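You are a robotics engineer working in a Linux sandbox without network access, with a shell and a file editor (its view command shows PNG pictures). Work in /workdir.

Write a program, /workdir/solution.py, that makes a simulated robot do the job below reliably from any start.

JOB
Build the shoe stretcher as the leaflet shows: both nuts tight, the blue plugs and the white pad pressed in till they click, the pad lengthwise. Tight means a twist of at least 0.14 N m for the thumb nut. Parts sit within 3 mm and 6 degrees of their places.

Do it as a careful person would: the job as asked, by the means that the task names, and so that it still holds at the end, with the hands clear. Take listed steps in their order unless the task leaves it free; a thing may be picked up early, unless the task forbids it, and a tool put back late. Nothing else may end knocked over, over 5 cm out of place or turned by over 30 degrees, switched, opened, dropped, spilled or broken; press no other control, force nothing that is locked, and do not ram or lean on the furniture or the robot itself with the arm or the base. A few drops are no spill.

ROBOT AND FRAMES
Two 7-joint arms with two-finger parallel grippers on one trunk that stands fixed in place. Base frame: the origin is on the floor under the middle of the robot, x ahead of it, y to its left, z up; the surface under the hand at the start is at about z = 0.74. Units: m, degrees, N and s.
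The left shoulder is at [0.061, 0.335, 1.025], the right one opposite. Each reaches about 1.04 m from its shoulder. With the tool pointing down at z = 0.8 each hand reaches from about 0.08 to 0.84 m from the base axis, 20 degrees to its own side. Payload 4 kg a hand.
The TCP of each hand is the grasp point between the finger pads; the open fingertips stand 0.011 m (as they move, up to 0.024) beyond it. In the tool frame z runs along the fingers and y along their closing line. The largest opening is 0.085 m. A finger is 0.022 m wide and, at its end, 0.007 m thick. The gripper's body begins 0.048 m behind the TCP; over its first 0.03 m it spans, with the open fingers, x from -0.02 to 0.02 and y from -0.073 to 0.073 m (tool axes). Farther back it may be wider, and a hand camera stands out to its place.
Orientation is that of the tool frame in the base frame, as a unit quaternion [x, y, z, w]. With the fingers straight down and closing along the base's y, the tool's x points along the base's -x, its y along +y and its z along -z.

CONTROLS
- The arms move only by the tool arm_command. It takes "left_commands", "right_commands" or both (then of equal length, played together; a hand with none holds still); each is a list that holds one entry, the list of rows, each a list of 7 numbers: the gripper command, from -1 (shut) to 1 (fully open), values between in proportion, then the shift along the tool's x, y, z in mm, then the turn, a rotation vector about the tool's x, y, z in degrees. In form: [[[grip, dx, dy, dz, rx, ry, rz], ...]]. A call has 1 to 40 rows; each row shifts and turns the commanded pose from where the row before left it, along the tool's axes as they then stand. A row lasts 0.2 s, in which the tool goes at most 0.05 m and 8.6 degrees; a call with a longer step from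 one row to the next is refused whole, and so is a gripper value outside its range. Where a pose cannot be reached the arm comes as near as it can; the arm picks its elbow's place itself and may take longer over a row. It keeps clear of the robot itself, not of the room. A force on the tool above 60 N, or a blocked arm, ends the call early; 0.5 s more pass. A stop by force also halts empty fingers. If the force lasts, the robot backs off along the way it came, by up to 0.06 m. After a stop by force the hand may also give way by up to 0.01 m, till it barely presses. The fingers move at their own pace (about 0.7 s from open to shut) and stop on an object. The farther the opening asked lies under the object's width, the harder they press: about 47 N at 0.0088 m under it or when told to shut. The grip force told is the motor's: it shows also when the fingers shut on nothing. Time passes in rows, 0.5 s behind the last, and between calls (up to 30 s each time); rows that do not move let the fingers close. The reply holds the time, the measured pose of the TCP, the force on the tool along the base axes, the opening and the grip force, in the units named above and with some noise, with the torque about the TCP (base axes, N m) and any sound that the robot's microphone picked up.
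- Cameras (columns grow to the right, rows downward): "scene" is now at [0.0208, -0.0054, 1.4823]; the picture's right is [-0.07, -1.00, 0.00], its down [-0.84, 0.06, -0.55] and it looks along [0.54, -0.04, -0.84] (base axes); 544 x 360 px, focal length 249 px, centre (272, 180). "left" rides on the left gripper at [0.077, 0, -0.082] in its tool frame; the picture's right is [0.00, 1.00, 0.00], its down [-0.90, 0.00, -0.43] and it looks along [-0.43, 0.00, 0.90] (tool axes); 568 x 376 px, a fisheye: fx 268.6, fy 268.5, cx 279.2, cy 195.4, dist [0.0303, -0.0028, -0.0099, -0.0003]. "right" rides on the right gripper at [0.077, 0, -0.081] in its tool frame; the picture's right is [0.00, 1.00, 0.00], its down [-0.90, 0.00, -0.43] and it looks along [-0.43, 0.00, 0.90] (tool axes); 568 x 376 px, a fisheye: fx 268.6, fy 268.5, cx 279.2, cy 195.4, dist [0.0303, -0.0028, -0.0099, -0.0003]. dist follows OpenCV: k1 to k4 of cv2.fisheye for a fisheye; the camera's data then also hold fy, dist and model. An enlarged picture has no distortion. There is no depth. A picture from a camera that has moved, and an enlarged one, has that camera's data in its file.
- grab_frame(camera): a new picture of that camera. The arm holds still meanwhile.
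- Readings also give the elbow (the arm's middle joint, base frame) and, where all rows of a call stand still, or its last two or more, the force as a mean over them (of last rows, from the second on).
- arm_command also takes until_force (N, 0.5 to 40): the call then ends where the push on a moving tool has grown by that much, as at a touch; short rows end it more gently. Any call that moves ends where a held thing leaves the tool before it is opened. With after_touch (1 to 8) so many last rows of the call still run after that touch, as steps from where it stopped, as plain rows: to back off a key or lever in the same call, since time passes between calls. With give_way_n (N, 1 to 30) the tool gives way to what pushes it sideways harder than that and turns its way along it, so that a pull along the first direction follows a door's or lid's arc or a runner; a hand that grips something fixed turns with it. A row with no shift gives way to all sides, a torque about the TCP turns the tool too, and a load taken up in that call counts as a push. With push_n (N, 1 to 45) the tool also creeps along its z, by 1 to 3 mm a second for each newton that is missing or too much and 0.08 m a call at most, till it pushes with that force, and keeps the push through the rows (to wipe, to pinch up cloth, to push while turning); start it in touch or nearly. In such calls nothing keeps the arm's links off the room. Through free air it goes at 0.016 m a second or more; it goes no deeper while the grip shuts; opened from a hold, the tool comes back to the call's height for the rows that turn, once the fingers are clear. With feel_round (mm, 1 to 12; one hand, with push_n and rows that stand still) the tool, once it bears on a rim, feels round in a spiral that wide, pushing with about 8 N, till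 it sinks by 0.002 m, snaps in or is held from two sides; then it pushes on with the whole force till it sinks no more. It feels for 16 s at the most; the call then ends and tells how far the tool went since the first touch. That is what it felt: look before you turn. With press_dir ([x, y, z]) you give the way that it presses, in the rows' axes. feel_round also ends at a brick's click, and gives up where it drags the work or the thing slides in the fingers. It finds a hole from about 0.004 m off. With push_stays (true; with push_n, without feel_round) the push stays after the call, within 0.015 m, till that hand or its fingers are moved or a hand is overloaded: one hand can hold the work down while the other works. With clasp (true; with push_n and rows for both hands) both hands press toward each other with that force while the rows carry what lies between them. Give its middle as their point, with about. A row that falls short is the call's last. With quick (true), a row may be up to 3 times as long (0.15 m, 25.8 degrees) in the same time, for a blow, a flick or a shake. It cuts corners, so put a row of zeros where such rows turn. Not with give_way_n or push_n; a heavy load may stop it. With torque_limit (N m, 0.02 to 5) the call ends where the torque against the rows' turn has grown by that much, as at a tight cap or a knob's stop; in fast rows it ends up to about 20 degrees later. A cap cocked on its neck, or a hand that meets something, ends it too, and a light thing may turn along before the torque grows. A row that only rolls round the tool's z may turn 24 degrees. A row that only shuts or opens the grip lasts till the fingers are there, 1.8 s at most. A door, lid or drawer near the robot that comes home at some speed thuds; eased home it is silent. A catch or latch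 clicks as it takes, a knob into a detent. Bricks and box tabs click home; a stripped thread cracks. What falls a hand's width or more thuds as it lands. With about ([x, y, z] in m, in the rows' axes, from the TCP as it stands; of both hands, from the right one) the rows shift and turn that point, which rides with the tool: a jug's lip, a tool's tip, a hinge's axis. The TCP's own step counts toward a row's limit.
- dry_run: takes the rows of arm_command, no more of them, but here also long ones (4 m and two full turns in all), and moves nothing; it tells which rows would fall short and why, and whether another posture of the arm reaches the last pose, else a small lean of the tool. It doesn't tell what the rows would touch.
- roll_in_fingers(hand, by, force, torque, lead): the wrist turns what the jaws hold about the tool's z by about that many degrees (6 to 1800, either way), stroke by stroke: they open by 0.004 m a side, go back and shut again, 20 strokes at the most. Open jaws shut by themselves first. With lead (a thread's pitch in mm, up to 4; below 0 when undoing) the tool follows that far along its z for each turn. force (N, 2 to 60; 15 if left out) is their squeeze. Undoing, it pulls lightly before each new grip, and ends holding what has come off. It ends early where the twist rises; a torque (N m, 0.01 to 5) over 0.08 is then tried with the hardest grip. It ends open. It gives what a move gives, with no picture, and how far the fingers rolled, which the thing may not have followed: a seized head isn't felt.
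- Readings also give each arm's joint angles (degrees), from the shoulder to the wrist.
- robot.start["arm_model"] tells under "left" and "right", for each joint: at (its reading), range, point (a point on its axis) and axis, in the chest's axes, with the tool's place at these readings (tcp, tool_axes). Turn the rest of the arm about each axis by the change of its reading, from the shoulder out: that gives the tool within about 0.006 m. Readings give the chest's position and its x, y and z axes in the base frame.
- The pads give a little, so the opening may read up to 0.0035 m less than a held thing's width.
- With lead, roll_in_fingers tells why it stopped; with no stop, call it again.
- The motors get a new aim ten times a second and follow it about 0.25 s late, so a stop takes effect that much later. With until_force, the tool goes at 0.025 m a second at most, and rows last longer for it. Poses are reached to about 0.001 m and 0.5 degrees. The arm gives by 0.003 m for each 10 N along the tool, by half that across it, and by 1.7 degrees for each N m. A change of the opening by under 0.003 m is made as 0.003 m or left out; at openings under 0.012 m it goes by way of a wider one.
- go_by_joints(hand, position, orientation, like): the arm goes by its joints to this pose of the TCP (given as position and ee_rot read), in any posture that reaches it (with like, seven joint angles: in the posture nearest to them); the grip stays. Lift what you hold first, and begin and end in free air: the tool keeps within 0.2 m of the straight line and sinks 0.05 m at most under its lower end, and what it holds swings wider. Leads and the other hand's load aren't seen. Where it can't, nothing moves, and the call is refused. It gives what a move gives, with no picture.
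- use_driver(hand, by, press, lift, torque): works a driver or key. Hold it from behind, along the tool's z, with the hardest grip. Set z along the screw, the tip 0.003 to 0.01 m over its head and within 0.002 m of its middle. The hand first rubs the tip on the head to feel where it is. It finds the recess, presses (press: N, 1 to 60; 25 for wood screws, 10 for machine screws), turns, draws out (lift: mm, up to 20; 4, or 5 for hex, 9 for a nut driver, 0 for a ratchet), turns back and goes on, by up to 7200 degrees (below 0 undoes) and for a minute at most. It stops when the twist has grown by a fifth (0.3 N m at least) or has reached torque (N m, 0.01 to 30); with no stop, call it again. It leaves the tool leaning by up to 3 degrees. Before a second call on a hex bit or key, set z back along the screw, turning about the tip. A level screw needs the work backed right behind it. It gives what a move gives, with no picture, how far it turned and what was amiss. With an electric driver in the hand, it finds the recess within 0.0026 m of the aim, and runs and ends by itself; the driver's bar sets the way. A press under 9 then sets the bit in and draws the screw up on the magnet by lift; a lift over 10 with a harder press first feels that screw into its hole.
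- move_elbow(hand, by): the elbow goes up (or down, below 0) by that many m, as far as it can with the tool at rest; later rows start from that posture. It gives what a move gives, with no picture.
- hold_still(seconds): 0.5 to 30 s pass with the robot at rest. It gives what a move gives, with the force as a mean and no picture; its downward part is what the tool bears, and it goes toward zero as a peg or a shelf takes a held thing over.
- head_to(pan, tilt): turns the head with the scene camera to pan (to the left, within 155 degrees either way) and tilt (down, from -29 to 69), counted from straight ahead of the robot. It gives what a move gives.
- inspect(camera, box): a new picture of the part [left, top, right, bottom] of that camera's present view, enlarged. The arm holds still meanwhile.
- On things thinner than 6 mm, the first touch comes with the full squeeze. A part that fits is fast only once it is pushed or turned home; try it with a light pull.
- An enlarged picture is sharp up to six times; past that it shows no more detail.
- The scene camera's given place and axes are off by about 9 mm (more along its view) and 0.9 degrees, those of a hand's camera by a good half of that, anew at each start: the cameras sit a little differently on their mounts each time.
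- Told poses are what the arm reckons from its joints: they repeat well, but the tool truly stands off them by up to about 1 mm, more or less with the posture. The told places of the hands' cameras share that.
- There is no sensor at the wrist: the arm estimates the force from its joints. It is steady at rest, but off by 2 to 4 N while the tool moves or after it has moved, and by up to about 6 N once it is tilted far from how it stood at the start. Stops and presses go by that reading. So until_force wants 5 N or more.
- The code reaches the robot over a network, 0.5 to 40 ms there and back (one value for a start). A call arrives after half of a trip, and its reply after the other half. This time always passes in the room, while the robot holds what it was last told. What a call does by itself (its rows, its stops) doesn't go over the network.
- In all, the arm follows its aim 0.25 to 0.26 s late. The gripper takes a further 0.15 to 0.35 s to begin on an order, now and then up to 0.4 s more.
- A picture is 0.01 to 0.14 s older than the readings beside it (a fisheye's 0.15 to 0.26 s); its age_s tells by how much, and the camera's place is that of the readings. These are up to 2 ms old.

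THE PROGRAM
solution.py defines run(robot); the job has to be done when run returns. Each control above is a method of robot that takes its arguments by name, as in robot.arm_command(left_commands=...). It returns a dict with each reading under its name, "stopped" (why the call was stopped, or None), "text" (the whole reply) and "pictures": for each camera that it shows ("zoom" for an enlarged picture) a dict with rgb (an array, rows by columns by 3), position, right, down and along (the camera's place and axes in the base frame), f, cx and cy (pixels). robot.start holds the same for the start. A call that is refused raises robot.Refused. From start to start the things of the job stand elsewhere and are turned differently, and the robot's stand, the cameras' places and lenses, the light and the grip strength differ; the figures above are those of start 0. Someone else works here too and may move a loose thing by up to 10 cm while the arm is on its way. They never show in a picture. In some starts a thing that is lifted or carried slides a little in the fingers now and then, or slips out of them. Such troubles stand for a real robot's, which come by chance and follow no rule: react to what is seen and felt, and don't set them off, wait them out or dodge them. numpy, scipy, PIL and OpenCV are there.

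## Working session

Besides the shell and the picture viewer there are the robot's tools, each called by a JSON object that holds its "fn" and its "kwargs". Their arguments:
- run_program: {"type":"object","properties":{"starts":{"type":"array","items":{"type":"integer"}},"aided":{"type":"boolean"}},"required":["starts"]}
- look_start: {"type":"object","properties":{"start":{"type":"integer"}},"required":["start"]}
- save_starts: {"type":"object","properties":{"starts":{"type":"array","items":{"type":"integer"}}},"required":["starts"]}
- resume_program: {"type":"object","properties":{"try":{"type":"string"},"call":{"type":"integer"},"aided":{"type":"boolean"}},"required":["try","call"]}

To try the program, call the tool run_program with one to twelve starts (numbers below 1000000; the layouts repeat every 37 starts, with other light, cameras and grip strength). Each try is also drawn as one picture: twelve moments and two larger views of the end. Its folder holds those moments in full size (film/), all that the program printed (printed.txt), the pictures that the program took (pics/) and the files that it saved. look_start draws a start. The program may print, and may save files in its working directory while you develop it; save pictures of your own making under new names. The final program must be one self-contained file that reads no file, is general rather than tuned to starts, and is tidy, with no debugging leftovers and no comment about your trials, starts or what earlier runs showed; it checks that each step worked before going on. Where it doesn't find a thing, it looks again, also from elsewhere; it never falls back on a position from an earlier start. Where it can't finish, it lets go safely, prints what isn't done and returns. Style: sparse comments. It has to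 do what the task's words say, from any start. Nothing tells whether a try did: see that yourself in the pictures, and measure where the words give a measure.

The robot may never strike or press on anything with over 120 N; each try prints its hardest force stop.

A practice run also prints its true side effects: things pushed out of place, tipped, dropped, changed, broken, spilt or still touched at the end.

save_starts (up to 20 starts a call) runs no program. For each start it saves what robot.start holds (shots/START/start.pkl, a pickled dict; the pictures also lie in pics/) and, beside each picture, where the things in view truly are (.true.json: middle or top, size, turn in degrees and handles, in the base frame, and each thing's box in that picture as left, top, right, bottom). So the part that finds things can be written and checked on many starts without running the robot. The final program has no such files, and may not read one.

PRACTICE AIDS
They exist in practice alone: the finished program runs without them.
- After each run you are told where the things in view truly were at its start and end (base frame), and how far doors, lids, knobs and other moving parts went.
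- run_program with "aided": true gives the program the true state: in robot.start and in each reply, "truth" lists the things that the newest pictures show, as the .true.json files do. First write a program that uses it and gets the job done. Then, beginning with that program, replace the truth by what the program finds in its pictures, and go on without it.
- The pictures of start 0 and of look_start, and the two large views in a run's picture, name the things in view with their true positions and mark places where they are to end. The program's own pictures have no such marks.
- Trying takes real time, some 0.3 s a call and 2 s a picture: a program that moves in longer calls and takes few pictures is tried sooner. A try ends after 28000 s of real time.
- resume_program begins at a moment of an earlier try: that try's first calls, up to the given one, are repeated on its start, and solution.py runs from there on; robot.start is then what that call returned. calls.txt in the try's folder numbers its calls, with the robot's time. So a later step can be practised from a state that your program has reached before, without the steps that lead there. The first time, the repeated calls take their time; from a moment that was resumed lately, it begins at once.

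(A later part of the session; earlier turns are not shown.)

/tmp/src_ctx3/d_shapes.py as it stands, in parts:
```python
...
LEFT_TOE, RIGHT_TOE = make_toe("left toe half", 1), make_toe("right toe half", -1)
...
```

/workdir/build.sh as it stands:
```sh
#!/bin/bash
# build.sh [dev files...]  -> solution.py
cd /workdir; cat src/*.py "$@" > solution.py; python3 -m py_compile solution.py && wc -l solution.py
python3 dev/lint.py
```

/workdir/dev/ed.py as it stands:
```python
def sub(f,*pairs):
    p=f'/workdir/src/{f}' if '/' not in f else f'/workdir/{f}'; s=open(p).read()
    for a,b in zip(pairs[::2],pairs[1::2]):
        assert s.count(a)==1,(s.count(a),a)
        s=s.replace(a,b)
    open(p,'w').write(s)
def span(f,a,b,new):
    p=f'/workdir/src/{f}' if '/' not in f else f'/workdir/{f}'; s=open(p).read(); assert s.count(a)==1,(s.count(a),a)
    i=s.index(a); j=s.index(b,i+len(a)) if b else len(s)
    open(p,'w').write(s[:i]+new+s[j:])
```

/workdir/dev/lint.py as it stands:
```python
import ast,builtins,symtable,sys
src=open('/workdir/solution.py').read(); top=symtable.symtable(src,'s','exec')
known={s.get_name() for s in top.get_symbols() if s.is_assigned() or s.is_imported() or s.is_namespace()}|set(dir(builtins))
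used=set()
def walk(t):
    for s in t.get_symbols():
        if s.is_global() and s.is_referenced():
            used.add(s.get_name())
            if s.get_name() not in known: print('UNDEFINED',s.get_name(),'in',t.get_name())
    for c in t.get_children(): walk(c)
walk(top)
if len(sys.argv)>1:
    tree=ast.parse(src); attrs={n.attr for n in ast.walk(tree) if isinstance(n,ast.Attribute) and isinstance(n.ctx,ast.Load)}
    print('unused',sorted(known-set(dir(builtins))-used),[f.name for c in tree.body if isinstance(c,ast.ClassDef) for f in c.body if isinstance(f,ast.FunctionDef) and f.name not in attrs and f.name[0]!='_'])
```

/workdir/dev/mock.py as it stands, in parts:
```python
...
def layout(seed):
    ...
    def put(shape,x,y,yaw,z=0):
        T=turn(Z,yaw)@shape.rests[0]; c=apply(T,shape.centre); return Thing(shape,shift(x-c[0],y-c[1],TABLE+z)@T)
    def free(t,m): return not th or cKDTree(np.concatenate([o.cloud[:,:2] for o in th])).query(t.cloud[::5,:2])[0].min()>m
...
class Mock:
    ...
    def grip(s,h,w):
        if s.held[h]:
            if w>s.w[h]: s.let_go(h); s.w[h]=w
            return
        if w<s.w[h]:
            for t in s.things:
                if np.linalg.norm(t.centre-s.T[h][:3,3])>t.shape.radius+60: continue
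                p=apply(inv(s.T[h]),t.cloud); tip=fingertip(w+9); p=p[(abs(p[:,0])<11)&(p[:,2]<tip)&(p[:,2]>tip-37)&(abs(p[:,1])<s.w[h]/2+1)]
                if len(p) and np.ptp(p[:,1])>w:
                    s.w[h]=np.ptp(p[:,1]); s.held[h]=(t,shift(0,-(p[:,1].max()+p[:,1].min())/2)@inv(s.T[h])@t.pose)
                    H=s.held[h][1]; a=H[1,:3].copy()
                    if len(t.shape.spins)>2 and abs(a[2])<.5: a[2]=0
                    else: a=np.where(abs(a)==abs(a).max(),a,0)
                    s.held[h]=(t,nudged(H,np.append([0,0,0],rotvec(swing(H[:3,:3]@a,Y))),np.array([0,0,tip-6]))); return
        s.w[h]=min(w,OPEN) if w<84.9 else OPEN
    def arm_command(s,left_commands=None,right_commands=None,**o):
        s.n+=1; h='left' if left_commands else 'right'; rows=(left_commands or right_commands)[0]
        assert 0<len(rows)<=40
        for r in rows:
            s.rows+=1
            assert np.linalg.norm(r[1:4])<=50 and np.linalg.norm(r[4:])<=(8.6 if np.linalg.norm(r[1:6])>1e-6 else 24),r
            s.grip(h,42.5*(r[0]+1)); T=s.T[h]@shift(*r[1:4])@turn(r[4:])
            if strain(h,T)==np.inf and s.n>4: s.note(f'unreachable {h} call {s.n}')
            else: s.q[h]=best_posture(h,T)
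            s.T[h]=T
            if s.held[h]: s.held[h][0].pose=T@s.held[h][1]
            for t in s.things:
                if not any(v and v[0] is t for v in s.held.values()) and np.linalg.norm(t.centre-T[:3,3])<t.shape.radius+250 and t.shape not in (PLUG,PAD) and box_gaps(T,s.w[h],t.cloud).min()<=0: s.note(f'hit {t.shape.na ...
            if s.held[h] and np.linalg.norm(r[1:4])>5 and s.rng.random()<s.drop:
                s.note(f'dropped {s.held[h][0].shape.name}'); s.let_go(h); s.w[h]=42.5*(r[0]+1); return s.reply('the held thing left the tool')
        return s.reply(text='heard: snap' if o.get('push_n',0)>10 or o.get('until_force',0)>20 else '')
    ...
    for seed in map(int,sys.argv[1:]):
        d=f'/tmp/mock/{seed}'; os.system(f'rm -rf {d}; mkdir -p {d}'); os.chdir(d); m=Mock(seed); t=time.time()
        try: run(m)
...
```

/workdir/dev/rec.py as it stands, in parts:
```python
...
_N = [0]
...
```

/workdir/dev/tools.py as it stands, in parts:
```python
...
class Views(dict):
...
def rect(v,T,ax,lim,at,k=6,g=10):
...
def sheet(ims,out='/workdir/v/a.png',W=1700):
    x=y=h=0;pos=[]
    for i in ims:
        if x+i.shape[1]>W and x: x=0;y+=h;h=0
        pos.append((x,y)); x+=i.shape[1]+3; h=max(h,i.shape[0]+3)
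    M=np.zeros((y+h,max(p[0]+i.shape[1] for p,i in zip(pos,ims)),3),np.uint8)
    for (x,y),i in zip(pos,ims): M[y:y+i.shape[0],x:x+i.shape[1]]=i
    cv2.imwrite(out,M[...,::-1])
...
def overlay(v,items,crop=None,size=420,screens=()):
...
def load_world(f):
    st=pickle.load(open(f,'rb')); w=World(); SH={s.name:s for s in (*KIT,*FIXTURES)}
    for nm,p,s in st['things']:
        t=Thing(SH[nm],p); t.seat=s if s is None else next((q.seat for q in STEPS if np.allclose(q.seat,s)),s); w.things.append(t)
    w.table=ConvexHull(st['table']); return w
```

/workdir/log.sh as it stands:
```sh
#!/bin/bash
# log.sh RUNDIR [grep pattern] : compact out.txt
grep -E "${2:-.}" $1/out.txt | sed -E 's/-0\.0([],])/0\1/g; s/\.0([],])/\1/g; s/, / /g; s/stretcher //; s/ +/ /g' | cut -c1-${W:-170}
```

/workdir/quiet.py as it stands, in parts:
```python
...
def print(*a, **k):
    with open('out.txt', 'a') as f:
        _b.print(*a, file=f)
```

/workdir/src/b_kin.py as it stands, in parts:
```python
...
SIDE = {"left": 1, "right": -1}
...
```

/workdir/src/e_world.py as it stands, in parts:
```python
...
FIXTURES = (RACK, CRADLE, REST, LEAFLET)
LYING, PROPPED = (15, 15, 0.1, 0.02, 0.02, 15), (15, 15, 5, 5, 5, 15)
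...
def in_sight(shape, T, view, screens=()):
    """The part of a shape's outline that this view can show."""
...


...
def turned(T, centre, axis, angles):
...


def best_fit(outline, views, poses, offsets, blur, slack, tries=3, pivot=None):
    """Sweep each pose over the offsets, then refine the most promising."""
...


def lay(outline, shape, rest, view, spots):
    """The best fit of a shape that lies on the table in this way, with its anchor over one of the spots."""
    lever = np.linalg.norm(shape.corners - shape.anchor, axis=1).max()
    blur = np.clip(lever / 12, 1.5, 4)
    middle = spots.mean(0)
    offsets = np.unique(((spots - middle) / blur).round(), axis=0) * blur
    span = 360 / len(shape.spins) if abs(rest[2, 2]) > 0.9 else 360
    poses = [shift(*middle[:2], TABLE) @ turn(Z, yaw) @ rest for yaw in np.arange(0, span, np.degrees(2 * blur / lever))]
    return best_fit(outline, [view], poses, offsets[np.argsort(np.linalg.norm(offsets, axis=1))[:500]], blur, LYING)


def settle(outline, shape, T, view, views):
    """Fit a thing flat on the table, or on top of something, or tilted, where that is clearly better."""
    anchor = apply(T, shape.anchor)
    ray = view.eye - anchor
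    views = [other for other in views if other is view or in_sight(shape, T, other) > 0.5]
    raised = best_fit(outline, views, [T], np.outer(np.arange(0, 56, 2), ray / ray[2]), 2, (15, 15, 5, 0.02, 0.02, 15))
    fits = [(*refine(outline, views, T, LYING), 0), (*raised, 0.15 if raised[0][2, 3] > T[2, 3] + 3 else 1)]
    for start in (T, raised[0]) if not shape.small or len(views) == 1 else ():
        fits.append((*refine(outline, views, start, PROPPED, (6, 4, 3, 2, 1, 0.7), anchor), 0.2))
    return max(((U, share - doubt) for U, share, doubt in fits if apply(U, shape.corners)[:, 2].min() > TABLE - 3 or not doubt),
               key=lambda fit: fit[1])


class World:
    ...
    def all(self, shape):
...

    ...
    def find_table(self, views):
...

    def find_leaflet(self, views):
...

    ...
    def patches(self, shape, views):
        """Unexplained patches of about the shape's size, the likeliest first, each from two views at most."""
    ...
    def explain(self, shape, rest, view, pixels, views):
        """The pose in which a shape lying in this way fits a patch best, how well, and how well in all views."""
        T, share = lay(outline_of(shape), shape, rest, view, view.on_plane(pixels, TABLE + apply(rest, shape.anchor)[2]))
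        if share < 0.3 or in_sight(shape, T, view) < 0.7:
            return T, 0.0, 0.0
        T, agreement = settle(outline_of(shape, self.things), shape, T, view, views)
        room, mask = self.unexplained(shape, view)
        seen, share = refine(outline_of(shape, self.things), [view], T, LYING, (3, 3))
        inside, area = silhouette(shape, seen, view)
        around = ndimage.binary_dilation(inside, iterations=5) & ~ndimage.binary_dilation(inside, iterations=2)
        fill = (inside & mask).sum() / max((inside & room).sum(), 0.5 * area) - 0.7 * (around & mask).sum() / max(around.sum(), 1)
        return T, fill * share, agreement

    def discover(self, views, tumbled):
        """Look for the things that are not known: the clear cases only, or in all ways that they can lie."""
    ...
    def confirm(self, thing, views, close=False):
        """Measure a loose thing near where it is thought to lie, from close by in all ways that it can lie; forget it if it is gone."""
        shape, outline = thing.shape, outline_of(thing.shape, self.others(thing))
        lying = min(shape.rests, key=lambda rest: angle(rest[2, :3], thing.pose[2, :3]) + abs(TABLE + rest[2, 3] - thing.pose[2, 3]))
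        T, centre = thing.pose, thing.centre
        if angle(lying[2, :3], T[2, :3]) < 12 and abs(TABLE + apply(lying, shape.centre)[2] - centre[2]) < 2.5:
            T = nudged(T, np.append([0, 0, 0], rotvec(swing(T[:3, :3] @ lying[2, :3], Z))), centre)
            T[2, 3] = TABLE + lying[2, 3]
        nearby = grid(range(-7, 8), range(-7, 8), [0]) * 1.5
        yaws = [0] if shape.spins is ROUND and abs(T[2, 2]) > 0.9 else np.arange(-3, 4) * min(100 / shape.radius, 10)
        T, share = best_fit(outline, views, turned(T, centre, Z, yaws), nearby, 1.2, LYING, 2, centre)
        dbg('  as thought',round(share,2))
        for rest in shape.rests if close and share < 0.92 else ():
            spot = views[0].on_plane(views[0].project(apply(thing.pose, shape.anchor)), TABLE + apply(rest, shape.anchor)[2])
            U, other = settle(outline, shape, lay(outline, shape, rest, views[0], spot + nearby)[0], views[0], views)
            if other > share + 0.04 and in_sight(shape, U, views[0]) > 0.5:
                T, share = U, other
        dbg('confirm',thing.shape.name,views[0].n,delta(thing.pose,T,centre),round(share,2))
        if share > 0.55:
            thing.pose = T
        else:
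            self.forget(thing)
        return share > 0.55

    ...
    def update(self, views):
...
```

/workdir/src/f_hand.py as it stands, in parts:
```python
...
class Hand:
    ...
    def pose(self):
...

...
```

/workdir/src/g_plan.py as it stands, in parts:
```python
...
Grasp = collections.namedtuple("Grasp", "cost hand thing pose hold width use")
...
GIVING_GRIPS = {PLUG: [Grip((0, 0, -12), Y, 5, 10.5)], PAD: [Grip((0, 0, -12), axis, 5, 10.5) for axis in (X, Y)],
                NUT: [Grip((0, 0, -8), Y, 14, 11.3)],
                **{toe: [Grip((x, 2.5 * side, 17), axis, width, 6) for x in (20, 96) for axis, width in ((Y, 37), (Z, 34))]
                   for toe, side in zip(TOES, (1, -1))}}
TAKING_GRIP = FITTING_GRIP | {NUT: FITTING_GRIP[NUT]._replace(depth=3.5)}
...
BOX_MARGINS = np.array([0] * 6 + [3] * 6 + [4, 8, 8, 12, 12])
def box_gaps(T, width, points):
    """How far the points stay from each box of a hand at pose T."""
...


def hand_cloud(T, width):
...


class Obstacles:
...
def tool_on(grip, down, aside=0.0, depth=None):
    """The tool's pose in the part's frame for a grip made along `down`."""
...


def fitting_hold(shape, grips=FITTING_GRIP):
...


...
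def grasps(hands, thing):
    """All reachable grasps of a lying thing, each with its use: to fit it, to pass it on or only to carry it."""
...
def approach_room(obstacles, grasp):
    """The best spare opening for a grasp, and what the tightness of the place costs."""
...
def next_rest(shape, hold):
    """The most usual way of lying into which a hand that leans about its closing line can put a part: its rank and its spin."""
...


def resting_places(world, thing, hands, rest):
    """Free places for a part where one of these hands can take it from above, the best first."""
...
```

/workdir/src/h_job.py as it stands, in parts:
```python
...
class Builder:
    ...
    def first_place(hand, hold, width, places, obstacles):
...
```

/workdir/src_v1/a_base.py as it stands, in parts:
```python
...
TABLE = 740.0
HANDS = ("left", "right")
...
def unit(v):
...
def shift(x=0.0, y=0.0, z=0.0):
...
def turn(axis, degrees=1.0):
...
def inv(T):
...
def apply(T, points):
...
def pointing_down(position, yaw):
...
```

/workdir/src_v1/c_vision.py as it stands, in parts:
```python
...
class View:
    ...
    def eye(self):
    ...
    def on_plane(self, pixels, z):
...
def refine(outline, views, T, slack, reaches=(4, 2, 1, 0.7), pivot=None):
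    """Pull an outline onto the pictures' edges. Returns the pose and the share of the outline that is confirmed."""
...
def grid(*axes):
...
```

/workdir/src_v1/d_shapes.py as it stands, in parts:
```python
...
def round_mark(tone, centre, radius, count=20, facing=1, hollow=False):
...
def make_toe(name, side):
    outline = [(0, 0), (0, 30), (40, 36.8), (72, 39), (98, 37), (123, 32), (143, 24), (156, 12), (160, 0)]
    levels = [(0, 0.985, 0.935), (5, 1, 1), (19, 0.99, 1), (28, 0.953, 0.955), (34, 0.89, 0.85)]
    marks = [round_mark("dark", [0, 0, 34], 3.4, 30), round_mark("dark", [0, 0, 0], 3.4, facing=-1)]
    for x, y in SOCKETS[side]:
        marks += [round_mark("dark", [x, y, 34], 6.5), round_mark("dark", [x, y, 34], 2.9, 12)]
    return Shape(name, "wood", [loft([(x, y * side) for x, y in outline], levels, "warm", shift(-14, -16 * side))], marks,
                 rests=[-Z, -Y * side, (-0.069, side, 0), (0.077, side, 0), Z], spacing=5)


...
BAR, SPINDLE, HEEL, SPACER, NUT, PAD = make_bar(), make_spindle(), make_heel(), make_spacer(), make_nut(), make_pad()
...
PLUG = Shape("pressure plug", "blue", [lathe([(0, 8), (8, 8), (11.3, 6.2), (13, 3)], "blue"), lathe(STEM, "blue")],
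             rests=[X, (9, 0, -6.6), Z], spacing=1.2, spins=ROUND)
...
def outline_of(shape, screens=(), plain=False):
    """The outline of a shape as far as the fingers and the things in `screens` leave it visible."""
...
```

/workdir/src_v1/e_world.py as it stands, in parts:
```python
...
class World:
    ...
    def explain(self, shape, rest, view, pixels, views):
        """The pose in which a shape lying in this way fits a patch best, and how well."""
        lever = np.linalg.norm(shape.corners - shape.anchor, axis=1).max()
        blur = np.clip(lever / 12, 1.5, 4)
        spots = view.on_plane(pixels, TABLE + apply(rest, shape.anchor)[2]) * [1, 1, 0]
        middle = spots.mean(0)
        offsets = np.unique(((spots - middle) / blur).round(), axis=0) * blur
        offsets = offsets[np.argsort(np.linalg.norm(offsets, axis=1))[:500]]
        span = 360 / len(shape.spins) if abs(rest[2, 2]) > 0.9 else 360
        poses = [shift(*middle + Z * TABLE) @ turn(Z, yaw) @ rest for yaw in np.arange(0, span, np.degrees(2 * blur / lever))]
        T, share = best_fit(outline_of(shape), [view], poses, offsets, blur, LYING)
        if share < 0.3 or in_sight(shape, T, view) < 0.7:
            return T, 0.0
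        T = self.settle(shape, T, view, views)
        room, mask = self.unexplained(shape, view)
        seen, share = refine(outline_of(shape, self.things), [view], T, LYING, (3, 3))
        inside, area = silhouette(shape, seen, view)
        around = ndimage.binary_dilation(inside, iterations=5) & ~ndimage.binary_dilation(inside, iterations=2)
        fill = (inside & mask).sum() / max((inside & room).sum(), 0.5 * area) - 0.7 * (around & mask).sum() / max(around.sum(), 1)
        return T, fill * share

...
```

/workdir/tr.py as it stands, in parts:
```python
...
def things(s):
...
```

```bash
cd /workdir
python3 dev/t_find.py 033_start7 3 RIGHT_TOE 611,-295 36,37 54 >/dev/null && python3 - <<'E'
exec(open('/workdir/dev/tools.py').read())
V=Views('runs/033_start7'); w=load_world('runs/033_start7/ck_3.pkl'); w.things.remove(w.all(RIGHT_TOE)[0])
w.discover([V[36],V[37]],True); t=w.all(RIGHT_TOE)[0]; v=V[54]
T,s=refine(outline_of(RIGHT_TOE),[v],t.pose,PROPPED,(6,4,3,2,1,.7,.5),t.centre); print(s,T[2,:3],apply(T,RIGHT_TOE.corners)[:,2].min())
pickle.dump(T,open('/tmp/T.pkl','wb'))
sheet([overlay(v,[(RIGHT_TOE,T)],1.1,640),rect(v,T,'xz',((-22,154),(-8,42)),16,5.5)])
E
```

```text
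0.8831168831168831 [-0.07  0.97 -0.23] 740.1480043714791
```

View /workdir/v/a.png

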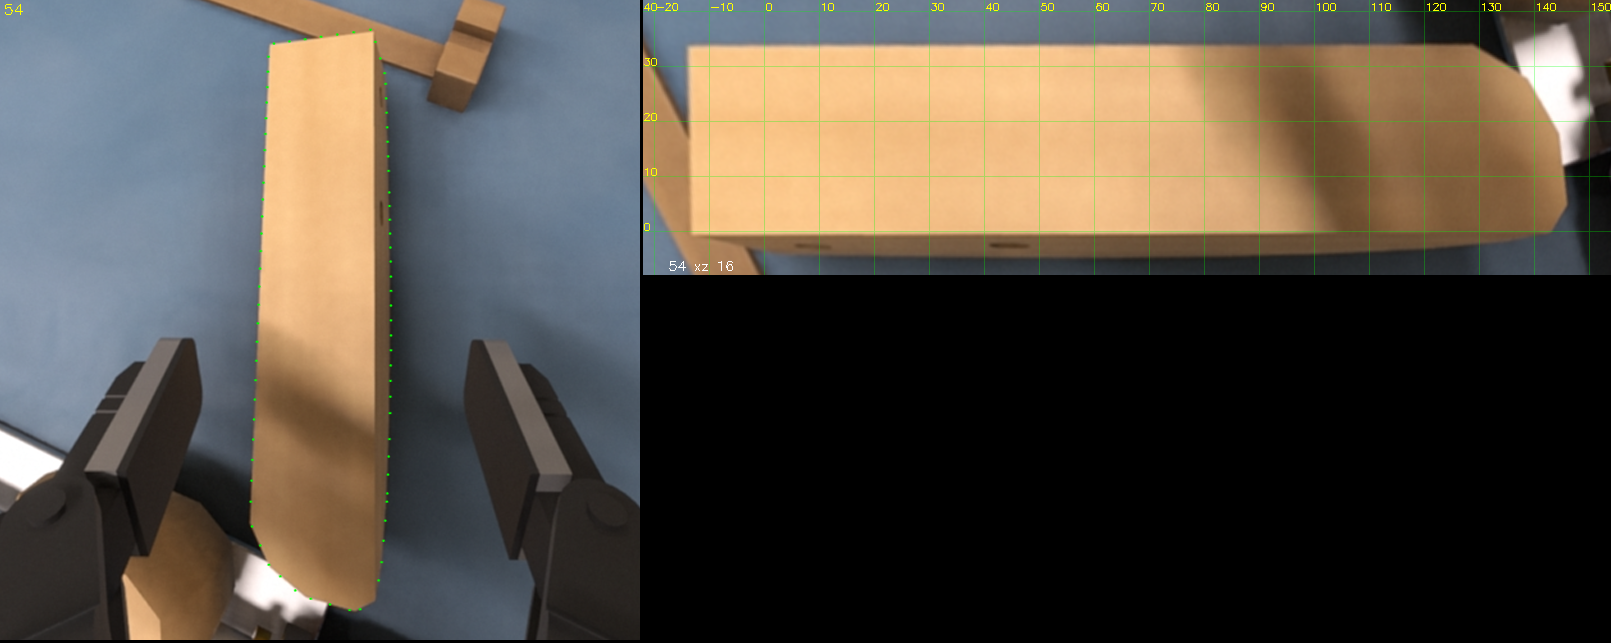

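```bash
cd /workdir && python3 - <<'E'
exec(open('dev/ed.py').read())
sub('d_shapes.py','rests=[-Z, -Y * side, (-0.069, side, 0), (0.077, side, 0), Z], spacing=5)','rests=[-Z, -Y * side, Z, *grid((0.073, -0.069), [side], (0, 0.23))], spacing=5)',
'round_mark("dark", [0, 0, 0], 3.4, facing=-1)]','*(round_mark("dark", [x, 0, 0], 3.4, 12, -1) for x in (0, 40))]')
sub('e_world.py','''    for start in (T, raised[0]) if not shape.small or len(views) == 1 else ():
        fits.append((*refine(outline, views, start, PROPPED, (6, 4, 3, 2, 1, 0.7), anchor), 0.2))
''','''    if fits[0][1] < 0.8 and (len(views) == 1 or not shape.small):
        along = unit(T[:3, 0] * [1, 1, 0] + 0.01 * X)
        for U, axis in itertools.product((T, raised[0]), (along, np.cross(Z, along) / 2)):
            pivot = apply(U, shape.anchor)
            fits += [(*refine(outline, views, start, PROPPED, (6, 4, 3, 2, 1, 0.7), pivot), 0.2) for start in turned(U, pivot, axis, (-14, 14))]
''')
E
python3 dev/t_find.py 033_start7 3 RIGHT_TOE 611,-295 33,34 35 033_start7 3 RIGHT_TOE 611,-295 36,37 54 033_start7 3 RIGHT_TOE 611,-295 55,56 54; python3 - <<'E'
exec(open('/workdir/dev/tools.py').read())
def dbg(*a): print('  ',*a)
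V=Views('runs/033_start2'); w=load_world('runs/033_start2/ck_7.pkl')
for n,xy in ((81,(701,228)),(78,(821,211))):
  for k in (0,2):
    t=w.all(NUT)[0]; t.pose=shift(*xy,TABLE)@NUT.rests[k]; w.confirm(t,[V[n]],True); print(n,k,t.pose[2,:3])
E
time python3 dev/t_world.py runs/011_start{1,2,4,5,6,7,11,13,14,16}
```

```text
runs/033_start7 right toe half [ 509. -100.  759.] [-0.07  0.97 -0.22] 8s
     as thought 0.9
   confirm right toe half 35 [-2.67 -0.   -0.05  0.   -0.    0.33] 0.9
  -> True [ 506. -100.  759.] [-0.07  0.97 -0.22] 2s
runs/033_start7 right toe half [ 506. -100.  759.] [-0.07  0.97 -0.22] 6s
     as thought 0.88
   confirm right toe half 54 [ 0.61 -0.04 -0.23  0.02 -0.   -0.03] 0.88
  -> True [ 507. -100.  759.] [-0.07  0.97 -0.22] 2s
runs/033_start7 right toe half [ 506. -100.  759.] [-0.07  0.97 -0.22] 7s
     as thought 0.88
   confirm right toe half 54 [ 0.62 -0.11 -0.19  0.02  0.    0.27] 0.88
  -> True [ 507. -100.  759.] [-0.07  0.97 -0.22] 2s
     as thought 0.73
   confirm thumb nut 81 [  -2.16   -2.      0.01 -174.68  -43.43   -0.  ] 1.0
81 0 [ 0. -0. -1.]
     as thought 1.0
   confirm thumb nut 81 [-2.1  -1.98  0.    0.   -0.    0.05] 1.0
81 2 [ 0. -0. -1.]
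     as thought 0.98
   confirm thumb nut 78 [ 0.73  0.3  -0.01 -0.   -0.    0.01] 0.98
78 0 [ 0. -0.  1.]
     as thought 0.96
   confirm thumb nut 78 [ 0.72  0.3  -0.    0.    0.    0.01] 0.96
78 2 [-0. -0. -1.]
1 2+9s [ 269. -597.] [1058.  782.] [986. 191. 872.] MISSING [] [] low [('rack', 0.47), ('toe', 0.73), ('toe', 0.72)] 40
2 2+7s [ 275. -698.] [1061.  700.] [1005.  -96.  872.] MISSING [] [] low [] 34
4 2+15s [ 219. -696.] [1060.  696.] [ 957. -113.  873.] MISSING [] [] low [('toe', 0.73), ('toe', 0.68), ('nut', 0.68), ('plug', 0.72)] 39
5 1+6s [ 270. -743.] [1059.  644.] [928. -82. 873.] MISSING [] [] low [('plate', 0.58), ('plug', 0.72), ('plug', 0.72), ('plug', 0.63), ('plug', 0.67)] 36
6 1+9s [ 272. -697.] [1060.  695.] [1000.   55.  873.] MISSING [] [] low [('bar', 0.73), ('nut', 0.68)] 29
7 2+8s [ 219. -746.] [1059.  647.] [944. -23. 873.] MISSING [] [] low [] 33
11 1+24s [ 221. -648.] [1062.  747.] [946.  96. 873.] MISSING [] [] low [('bar', 0.73), ('bar', 0.73)] 48
13 2+11s [ 222. -599.] [1061.  782.] [879.  18. 873.] MISSING [] [] low [('rack', 0.47), ('toe', 0.63), ('nut', 0.53)] 49
14 2+11s [ 222. -778.] [1060.  600.] [1015.   23.  873.] MISSING ['stretcher spindle'] [] low [('spind', 0.48), ('spind', 0.48), ('spind', 0.48)] 47
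16 1+9s [ 320. -695.] [1060.  695.] [1064.  -58.  872.] MISSING [] [] low [('toe', 0.46), ('toe', 0.7)] 29
real	2m5.943s
user	2m6.368s
sys	0m1.312s
```

```bash
cd /workdir && ./build.sh dev/rec.py && (python3 dev/mock.py 0 2 4 & python3 dev/mock.py 1 3 5; wait); for s in 0 1 2 3 4 5; do grep -h TROUBLE /tmp/mock/$s/out.txt | head -4; done
```

```text
1896 solution.py
The shoe stretcher is built.
0 43s calls 309 rows 3007 pics 81 fitted 13 ['hit left toe half call 82', 'hit left toe half call 83', 'hit right toe half call 105', 'hit right toe half call 106', 'hit left toe half call 123', 'hit left toe half call 124', 'hit right toe half call 140', 'hit right toe half call 141']
The shoe stretcher is built.
1 43s calls 340 rows 3231 pics 87 fitted 13 ['hit left toe half call 83', 'hit left toe half call 84', 'hit right toe half call 106', 'hit right toe half call 107', 'hit left toe half call 133', 'hit left toe half call 134', 'hit right toe half call 160', 'hit right toe half call 161']
The shoe stretcher is built.
2 51s calls 331 rows 3200 pics 86 fitted 13 ['hit left toe half call 82', 'hit left toe half call 83', 'hit right toe half call 105', 'hit right toe half call 106', 'hit left toe half call 123', 'hit right toe half call 149', 'hit right toe half call 150']
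The shoe stretcher is built.
3 78s calls 355 rows 3646 pics 108 fitted 13 ['hit right toe half call 144', 'hit right toe half call 145', 'hit left toe half call 162', 'hit right toe half call 193', 'unreachable left call 286', 'unreachable left call 295']
The shoe stretcher is built.
4 57s calls 360 rows 3281 pics 96 fitted 13 ['hit left toe half call 96', 'hit left toe half call 97', 'hit right toe half call 119', 'hit right toe half call 120', 'hit left toe half call 137', 'hit right toe half call 163', 'hit right toe half call 164']
The shoe stretcher is built.
5 65s calls 323 rows 3124 pics 83 fitted 13 ['hit left toe half call 83', 'hit left toe half call 84', 'hit right toe half call 107', 'hit right toe half call 108', 'hit left toe half call 125', 'hit left toe half call 126', 'hit right toe half call 151', 'hit right toe half call 152']
!! TROUBLE 1 the fingers missed the stretcher spindle 428
!! TROUBLE 1 the bar is not where it was 474
!! TROUBLE 2 the stretcher spindle is not where it was 486
!! TROUBLE 3 the stretcher spindle is not where it was 514
!! TROUBLE 1 the spacer ring is not where it was 654
!! TROUBLE 1 the bar is not where it was 849
```

```bash
cd /workdir; for s in 3 5; do grep -B4 TROUBLE /tmp/mock/$s/out.txt | grep -v travel | cut -c1-150 | head -24; echo; done; python3 - <<'E'
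exec(open('/workdir/dev/tools.py').read())
V=Views('runs/011_start14'); views=[V[n] for n in V.meta if V.meta[n]['radius']==292][:8]
W=World(); W.find_table(views); W.find_leaflet(views); ims=[]
for place,v,px in W.patches(SPINDLE,views):
    for r in SPINDLE.rests:
        T,s,a=W.explain(SPINDLE,r,v,px,views); print(v.n,place.round(),len(px),T[:3,3].round(),round(s,2),round(a,2),round(in_sight(SPINDLE,T,v),2))
        if r is SPINDLE.rests[0]: ims.append(overlay(v,[(SPINDLE,T)],None,568))
sheet(ims[:2])
E
```

```text
hold stretcher spindle 103 kept [0.0, -0.0, -0.0, -0.0, 0.0, -0.0] 1.0 slid [1.1, -0.0, 9.1, 0.0, 7.0, -0.0] 1.0
work 104 [3.2, -7.4, 0.0, -0.0, 0.0, -1.3] 0.36
find_work 105 [-24.4, 68.5, 0.0, -0.0, -0.0, -0.4] 0.29
!! TROUBLE 1 the bar is not where it was 474
--
searched; missing []
  as thought 0.08
confirm stretcher spindle 109 [-6.2, 20.0, 0.5, 0.0, -0.0, 6.3] 0.08
!! TROUBLE 2 the stretcher spindle is not where it was 486
--
  as thought 0.55
confirm stretcher spindle 120 [3.2, -5.1, 0.0, 0.0, -0.0, 2.6] 0.55
!! TROUBLE 3 the stretcher spindle is not where it was 514
--
== checkpoint 5 call 652 96s
  as thought 0.0
confirm spacer ring 149 [2.5, 3.4, 0.0, -0.0, -0.0, 0.0] 0.0
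!! TROUBLE 1 the spacer ring is not where it was 654


5 [614.  97. 740.] 955 [618. 246. 760.] 0.48 0.62 1.0
5 [614.  97. 740.] 955 [619. 246. 757.] 0.48 0.49 1.0
6 [622.  97. 740.] 998 [618. -49. 760.] 0.0 0.0 0.69
6 [622.  97. 740.] 998 [622. -50. 750.] 0.0 0.0 0.7
```

View /workdir/v/a.png

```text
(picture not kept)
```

```bash
cd /workdir && python3 - <<'E'
exec(open('dev/ed.py').read())
sub('e_world.py','def lay(outline, shape, rest, view, spots):','def lay(outline, shape, rest, views, spots):',
'return best_fit(outline, [view], poses, offsets[np','return best_fit(outline, views, poses, offsets[np',
'''        T, share = lay(outline_of(shape), shape, rest, view, view.on_plane(pixels, TABLE + apply(rest, shape.anchor)[2]))
        if share < 0.3 or in_sight(shape, T, view) < 0.7:''','''        spots = view.on_plane(pixels, TABLE + apply(rest, shape.anchor)[2])
        T, share = lay(outline_of(shape), shape, rest, views if shape is SPINDLE else [view], spots)
        if share < 0.3 or in_sight(shape, T, view) < 0.6:''',
'lay(outline, shape, rest, views[0], spot + nearby)','lay(outline, shape, rest, views, spot + nearby)')
sub('dev/mock.py',"p=apply(inv(s.T[h]),t.cloud); tip","p=apply(inv(s.T[h]),t.cloud if t.shape is not SPINDLE else apply(t.pose,grid(range(-100,140,3),(-4,4),[0]))); tip",
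"if np.linalg.norm(t.centre-s.T[h][:3,3])>t.shape.radius+60: continue","if np.linalg.norm(t.centre-s.T[h][:3,3])>t.shape.radius+60 or t.shape in FIXTURES: continue",
"and box_gaps(T,s.w[h],t.cloud).min()<=0:","and box_gaps(shift(0,0,2.5)@T,s.w[h],t.cloud).min()<=0:")
E
./build.sh dev/rec.py; python3 dev/t_world.py runs/011_start{14,13,2} & (DROP=0.006 python3 dev/mock.py 3 6 7); wait; for s in 3 6 7; do grep -h TROUBLE /tmp/mock/$s/out.txt | head -12; done
```

```text
1897 solution.py
14 2+8s [ 222. -778.] [1060.  600.] [1015.   23.  873.] MISSING [] [] low [] 38
13 1+14s [ 222. -599.] [1061.  782.] [879.  18. 873.] MISSING [] [] low [('rack', 0.47), ('toe', 0.63), ('nut', 0.53)] 49
2 2+9s [ 275. -698.] [1061.  700.] [1005.  -96.  872.] MISSING [] [] low [] 34
The shoe stretcher is built.
3 49s calls 331 rows 3216 pics 87 fitted 13 ['dropped thumb nut', 'unreachable left call 264', 'unreachable left call 273']
The shoe stretcher is built.
6 44s calls 328 rows 3032 pics 85 fitted 13 []
The shoe stretcher is built.
7 77s calls 368 rows 3712 pics 94 fitted 13 ['dropped stretcher bar', 'hit stretcher bar call 18', 'hit stretcher bar call 19', 'dropped instep pad', 'unreachable right call 339', 'unreachable right call 340']
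!! TROUBLE 1 the spacer ring is not where it was 166
!! TROUBLE 1 the thumb nut slipped out of the fingers 264
!! TROUBLE 1 the stretcher bar slipped out of the fingers 857
!! TROUBLE 1 the instep pad slipped out of the fingers 1215
!! TROUBLE 2 the instep pad slipped out of the fingers 1240
```

```bash
cd /workdir && python3 - <<'E'
exec(open('dev/ed.py').read())
sub('dev/mock.py',"T=turn(Z,yaw)@shape.rests[0]; c=","T=turn(Z,yaw)@shape.rests[rng.integers(len(shape.rests)) if os.environ.get('TUMBLE') and shape is not SPINDLE else 0]; c=",
"m=Mock(seed); t=time.time()","m=Mock(seed); t=time.time(); _CALLS[0]=_N[0]=0")
E
export TUMBLE=1; (timeout 560 python3 dev/mock.py 10 12 & timeout 560 python3 dev/mock.py 11 13; wait); for s in 10 11 12 13; do echo "-- $s"; W=100 ./log.sh /tmp/mock/$s 'TROUBLE|^pick|missing' | sed -E 's/\[[^]]*\] (lean|None)/\1/g; s/pick //; s/ None//' | tr '\n' ';' | cut -c1-1900; echo; done
```

```text
Gave up: the left toe half cannot be passed on. Not fitted: left toe half, right toe half, spacer ring, spacer ring, link plate, thumb nut, thumb nut, pressure plug, pressure plug, pressure plug, instep pad.
11 63s calls 184 rows 1433 pics 45 fitted 2 []
Gave up: the left toe half cannot be passed on. Not fitted: left toe half, right toe half, spacer ring, spacer ring, link plate, thumb nut, thumb nut, pressure plug, pressure plug, pressure plug, instep pad.
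10 130s calls 231 rows 1914 pics 77 fitted 2 []
Gave up: the heel block cannot be taken the right way. Not fitted: heel block, left toe half, right toe half, spacer ring, spacer ring, link plate, thumb nut, thumb nut, pressure plug, pressure plug, pressure plug, instep pad.
12 114s calls 601 rows 3918 pics 135 fitted 1 []
Gave up: the left toe half cannot be passed on. Not fitted: left toe half, right toe half, spacer ring, spacer ring, link plate, thumb nut, thumb nut, pressure plug, pressure plug, pressure plug, instep pad.
13 211s calls 352 rows 2981 pics 156 fitted 2 []
-- 10
survey; missing ['spacer ring'] [True True];searched; missing ['spacer ring'];right bar lean 0.0 carry 14;left spindle lean 0.0 fit 14;left heel block lean 48.0 carry 14;left heel block lean 0.0 fit 14;right left toe half lean 0.0 pass 14;!! TROUBLE 1 the left toe half cannot be passed on 109;searched; missing ['spacer ring'];right left toe half lean 0.0 pass 14;!! TROUBLE 2 the left toe half cannot be passed on 141;searched; missing ['spacer ring'];right left toe half lean 0.0 pass 14;!! TROUBLE 3 the left toe half cannot be passed on 173;searched; missing [];right left toe half lean 0.0 pass 14;!! TROUBLE 4 the left toe half cannot be passed on 205;searched; missing [];right left toe half lean 0.0 pass 14;!! TROUBLE 5 the left toe half cannot be passed on 217;searched; missing [];right left toe half lean 0.0 pass 14;!! TROUBLE 6 the left toe half cannot be passed on 229;searched; missing [];right left toe half lean 0.0 pass 14;!! TROUBLE 7 the left toe half cannot be passed on 241;searched; missing [];right left toe half lean 0.0 pass 14;!! TROUBLE 8 the left toe half cannot be passed on 253;searched; missing [];right left toe half lean 0.0 pass 14;!! TROUBLE 9 the left toe half cannot be passed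 on 265;searched; missing [];right left toe half lean 0.0 pass 14;!! TROUBLE 10 the left toe half cannot be passed on 277;searched; missing [];right left toe half lean 0.0 pass 14;!! TROUBLE 11 the left toe half cannot be passed on 289;searched; missing [];right left toe half lean 0.0 pass 14;!! TROUBLE 12 the left toe half cannot be passed on 301;

-- 11
survey; missing [] [True True];searched; missing [];left bar lean 0.0 carry 14;right spindle lean 0.0 fit 14;left heel block lean 40.0 carry 14;left heel block lean 0.0 fit 14;right left toe half lean 0.0 pass 14;!! TROUBLE 1 the left toe half cannot be passed on 90;searched; missing [];right left toe half lean 0.0 pass 14;!! TROUBLE 2 the left toe half cannot be passed on 102;searched; missing [];right left toe half lean 0.0 pass 14;!! TROUBLE 3 the left toe half cannot be passed on 114;searched; missing [];right left toe half lean 0.0 pass 14;!! TROUBLE 4 the left toe half cannot be passed on 126;searched; missing [];right left toe half lean 0.0 pass 14;!! TROUBLE 5 the left toe half cannot be passed on 138;searched; missing [];right left toe half lean 0.0 pass 14;!! TROUBLE 6 the left toe half cannot be passed on 150;searched; missing [];right left toe half lean 0.0 pass 14;!! TROUBLE 7 the left toe half cannot be passed on 162;searched; missing [];right left toe half lean 0.0 pass 14;!! TROUBLE 8 the left toe half cannot be passed on 174;searched; missing [];right left toe half lean 0.0 pass 14;!! TROUBLE 9 the left toe half cannot be passed on 186;searched; missing [];right left toe half lean 0.0 pass 14;!! TROUBLE 10 the left toe half cannot be passed on 198;searched; missing [];right left toe half lean 0.0 pass 14;!! TROUBLE 11 the left toe half cannot be passed on 210;searched; missing [];right left toe half lean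 0.0 pass 14;!! TROUBLE 12 the left toe half cannot be passed on 222;

-- 12
survey; missing [] [True True];searched; missing [];left bar lean 0.0 carry 14;left spindle lean 0.0 fit 14;left heel block lean 30.0 carry 14;left heel block lean 0.0 carry 14;left heel block lean 0.0 carry 14;left heel block lean 0.0 carry 14;left heel block lean 0.0 carry 14;!! TROUBLE 1 the heel block cannot be taken the right way 106;searched; missing [];left heel block lean 0.0 carry 14;left heel block lean 0.0 carry 14;left heel block lean 0.0 carry 14;left heel block lean 0.0 carry 14;left heel block lean 0.0 carry 14;!! TROUBLE 2 the heel block cannot be taken the right way 163;searched; missing [];left heel block lean 0.0 carry 14;left heel block lean 0.0 carry 14;left heel block lean 0.0 carry 14;left heel block lean 0.0 carry 14;left heel block lean 0.0 carry 14;!! TROUBLE 3 the heel block cannot be taken the right way 220;searched; missing [];left heel block lean 0.0 carry 14;left heel block lean 0.0 carry 14;left heel block lean 0.0 carry 14;left heel block lean 0.0 carry 14;left heel block lean 0.0 carry 14;!! TROUBLE 4 the heel block cannot be taken the right way 277;searched; missing [];left heel block lean 0.0 carry 14;left heel block lean 0.0 carry 14;left heel block lean 0.0 carry 14;left heel block lean 0.0 carry 14;left heel block lean 0.0 carry 14;!! TROUBLE 5 the heel block cannot be taken the right way 334;searched; missing [];left heel block lean 0.0 carry 14;left heel block lean 0.0 carry 14;left heel block lean 0.0 carry 14;left heel block lean 0.0 carry 14;left heel block lean 0.0 carry 14;!! TROUBLE 6 the heel block cannot be taken the right way 391;searched; missing [];left heel block lean 10.0 carry 14;left heel block lean 0.0 carry 14;left heel block lean 10.0 carry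 14;left heel block lean 10.0 carry 14;left heel block lean 0.0 carry 14;!! TROUBLE 7 the heel block cannot be taken the right way 448;searched; missing [];left heel block l

-- 13
survey; missing ['spacer ring'] [True True];searched; missing ['spacer ring'];left bar lean 0.0 carry 14;left spindle lean 0.0 fit 14;!! TROUBLE 1 the bar is not where it was 62;searched; missing ['spacer ring'];left spindle lean 0.0 fit 14;left heel block lean 20.0 carry 14;left heel block lean 0.0 fit 14;right left toe half lean 0.0 pass 14;!! TROUBLE 1 the left toe half cannot be passed on 149;searched; missing ['spacer ring'];right left toe half lean 0.0 pass 14;!! TROUBLE 2 the left toe half cannot be passed on 181;searched; missing ['spacer ring'];right left toe half lean 0.0 pass 14;!! TROUBLE 3 the left toe half cannot be passed on 213;searched; missing ['spacer ring'];right left toe half lean 0.0 pass 14;!! TROUBLE 4 the left toe half cannot be passed on 245;searched; missing ['spacer ring'];right left toe half lean 0.0 pass 14;!! TROUBLE 5 the left toe half cannot be passed on 277;searched; missing ['spacer ring'];right left toe half lean 0.0 pass 14;!! TROUBLE 6 the left toe half cannot be passed on 309;searched; missing ['spacer ring'];right left toe half lean 0.0 pass 14;!! TROUBLE 7 the left toe half cannot be passed on 341;searched; missing ['spacer ring'];right left toe half lean 0.0 pass 14;!! TROUBLE 8 the left toe half cannot be passed on 373;searched; missing ['spacer ring'];right left toe half lean 0.0 pass 14;!! TROUBLE 9 the left toe half cannot be passed on 405;searched; missing ['spacer ring'];right left toe half lean 0.0 pass 14;!! TROUBLE 10 the left toe half cannot be passed on 437;searched; missing ['spacer ring'];right left toe half lean 0.0 pass 14;!! TROUBLE 11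 the left toe half cannot be passed on 469;searched; missing ['spacer ring'];right left toe half lean 0.0 pass 14;!! TROUBLE 12 the left toe half cannot be passed on 501;
```

```bash
cd /workdir && python3 - <<'E'
exec(open('/workdir/dev/tools.py').read())
for sh in (LEFT_TOE,NUT,PAD,PLUG):
  for g in GIVING_GRIPS[sh]:
    for down in (X,Y,-Y,Z):
        if abs(down@g.axis)>.5 or (sh is LEFT_TOE and down[0]) or (sh is not LEFT_TOE and down[1]<0): continue
        out=[]
        for sign in (1,-1):
            hold=inv(tool_on(g._replace(axis=g.axis*sign),down)); best=[]
            for spin in sh.spins:
                across=hold@turn(Z,spin)@inv(fitting_hold(sh,TAKING_GRIP))
                gaps=box_gaps(across,TAKING_GRIP[sh].width+12,hand_cloud(np.eye(4),g.width))-BOX_MARGINS
                best.append((round(min(gaps[2:].min()-2,gaps[:2].min()-.5),1),int(gaps.argmin())))
            out.append(max(best))
        print(sh.name,g.point,g.axis,down,[(float(a),b) for a,b in out])
E
ls /tmp/mock/12/ck_t*|head -2; cat > dev/t_plan.py <<'E'
"""offline builder from a trouble checkpoint"""
exec(open('/workdir/dev/tools.py').read())
class H(Hand):
    def __init__(s,n,d,p): s.name=n; s.__dict__.update(d); s.T,s.w,s.q=p; s.home=pointing_down([520,440*SIDE[n],TABLE+210],0)
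    pose=property(lambda s:s.T); width=property(lambda s:s.w)
    def reading(s,_): return s.q
def load(f):
    st=pickle.load(open(f,'rb')); b=Builder.__new__(Builder); b.world=load_world(f); b.attempt=1; b.chance=np.random.default_rng(0)
    b.hands=[H(n,d,p) for n,d,p in zip(HANDS,st['hands'],st['poses'])]
    for h in b.hands: h.load=None if h.load is None else b.world.things[h.load]
    return b
E
python3 - <<'E'
exec(open('/workdir/dev/t_plan.py').read())
b=load('/tmp/mock/12/ck_t106.pkl'); t=b.world.all(HEEL)[0]; print(t.centre,t.pose[2,:3],t.pose[:3,1]); ob=Obstacles(b.world,[t])
G=sorted(grasps(b.hands,t),key=lambda g:g.cost); print(len(G))
for k,g in enumerate(G):
    r,s=next_rest(HEEL,g.hold)
    if r==0: print(k,g.hand.name,round(g.cost,1),g.pose[:3,2].round(2),approach_room(ob,g),b.first_place(g.hand,g.hold,g.width,resting_places(b.world,t,b.hands,HEEL.rests[0]),ob) is not None)
E
```

```text
left toe half (20, 2.5, 17) [0. 1. 0.] [0. 0. 1.] [(15.5, 1), (15.5, 1)]
left toe half (20, 2.5, 17) [0. 0. 1.] [0. 1. 0.] [(-5.0, 11), (-5.0, 11)]
left toe half (20, 2.5, 17) [0. 0. 1.] [-0. -1. -0.] [(-5.0, 10), (-5.0, 10)]
left toe half (96, 2.5, 17) [0. 1. 0.] [0. 0. 1.] [(15.5, 1), (15.5, 1)]
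left toe half (96, 2.5, 17) [0. 0. 1.] [0. 1. 0.] [(-5.0, 11), (-5.0, 11)]
left toe half (96, 2.5, 17) [0. 0. 1.] [-0. -1. -0.] [(-5.0, 10), (-5.0, 10)]
thumb nut (0, 0, -8) [0. 1. 0.] [1. 0. 0.] [(3.8, 0), (3.8, 0)]
thumb nut (0, 0, -8) [0. 1. 0.] [0. 0. 1.] [(6.0, 0), (6.0, 0)]
instep pad (0, 0, -12) [1. 0. 0.] [0. 1. 0.] [(3.5, 1), (3.5, 1)]
instep pad (0, 0, -12) [1. 0. 0.] [0. 0. 1.] [(5.9, 0), (5.9, 0)]
instep pad (0, 0, -12) [0. 1. 0.] [1. 0. 0.] [(6.7, 0), (6.7, 0)]
instep pad (0, 0, -12) [0. 1. 0.] [0. 0. 1.] [(7.0, 0), (7.0, 0)]
pressure plug (0, 0, -12) [0. 1. 0.] [1. 0. 0.] [(4.9, 0), (4.9, 0)]
pressure plug (0, 0, -12) [0. 1. 0.] [0. 0. 1.] [(5.2, 0), (5.2, 0)]
/tmp/mock/12/ck_t106.pkl
/tmp/mock/12/ck_t163.pkl
[660.  390.  768.5] [-1. -0. -0.] [ 0.5   0.87 -0.  ]
242
```

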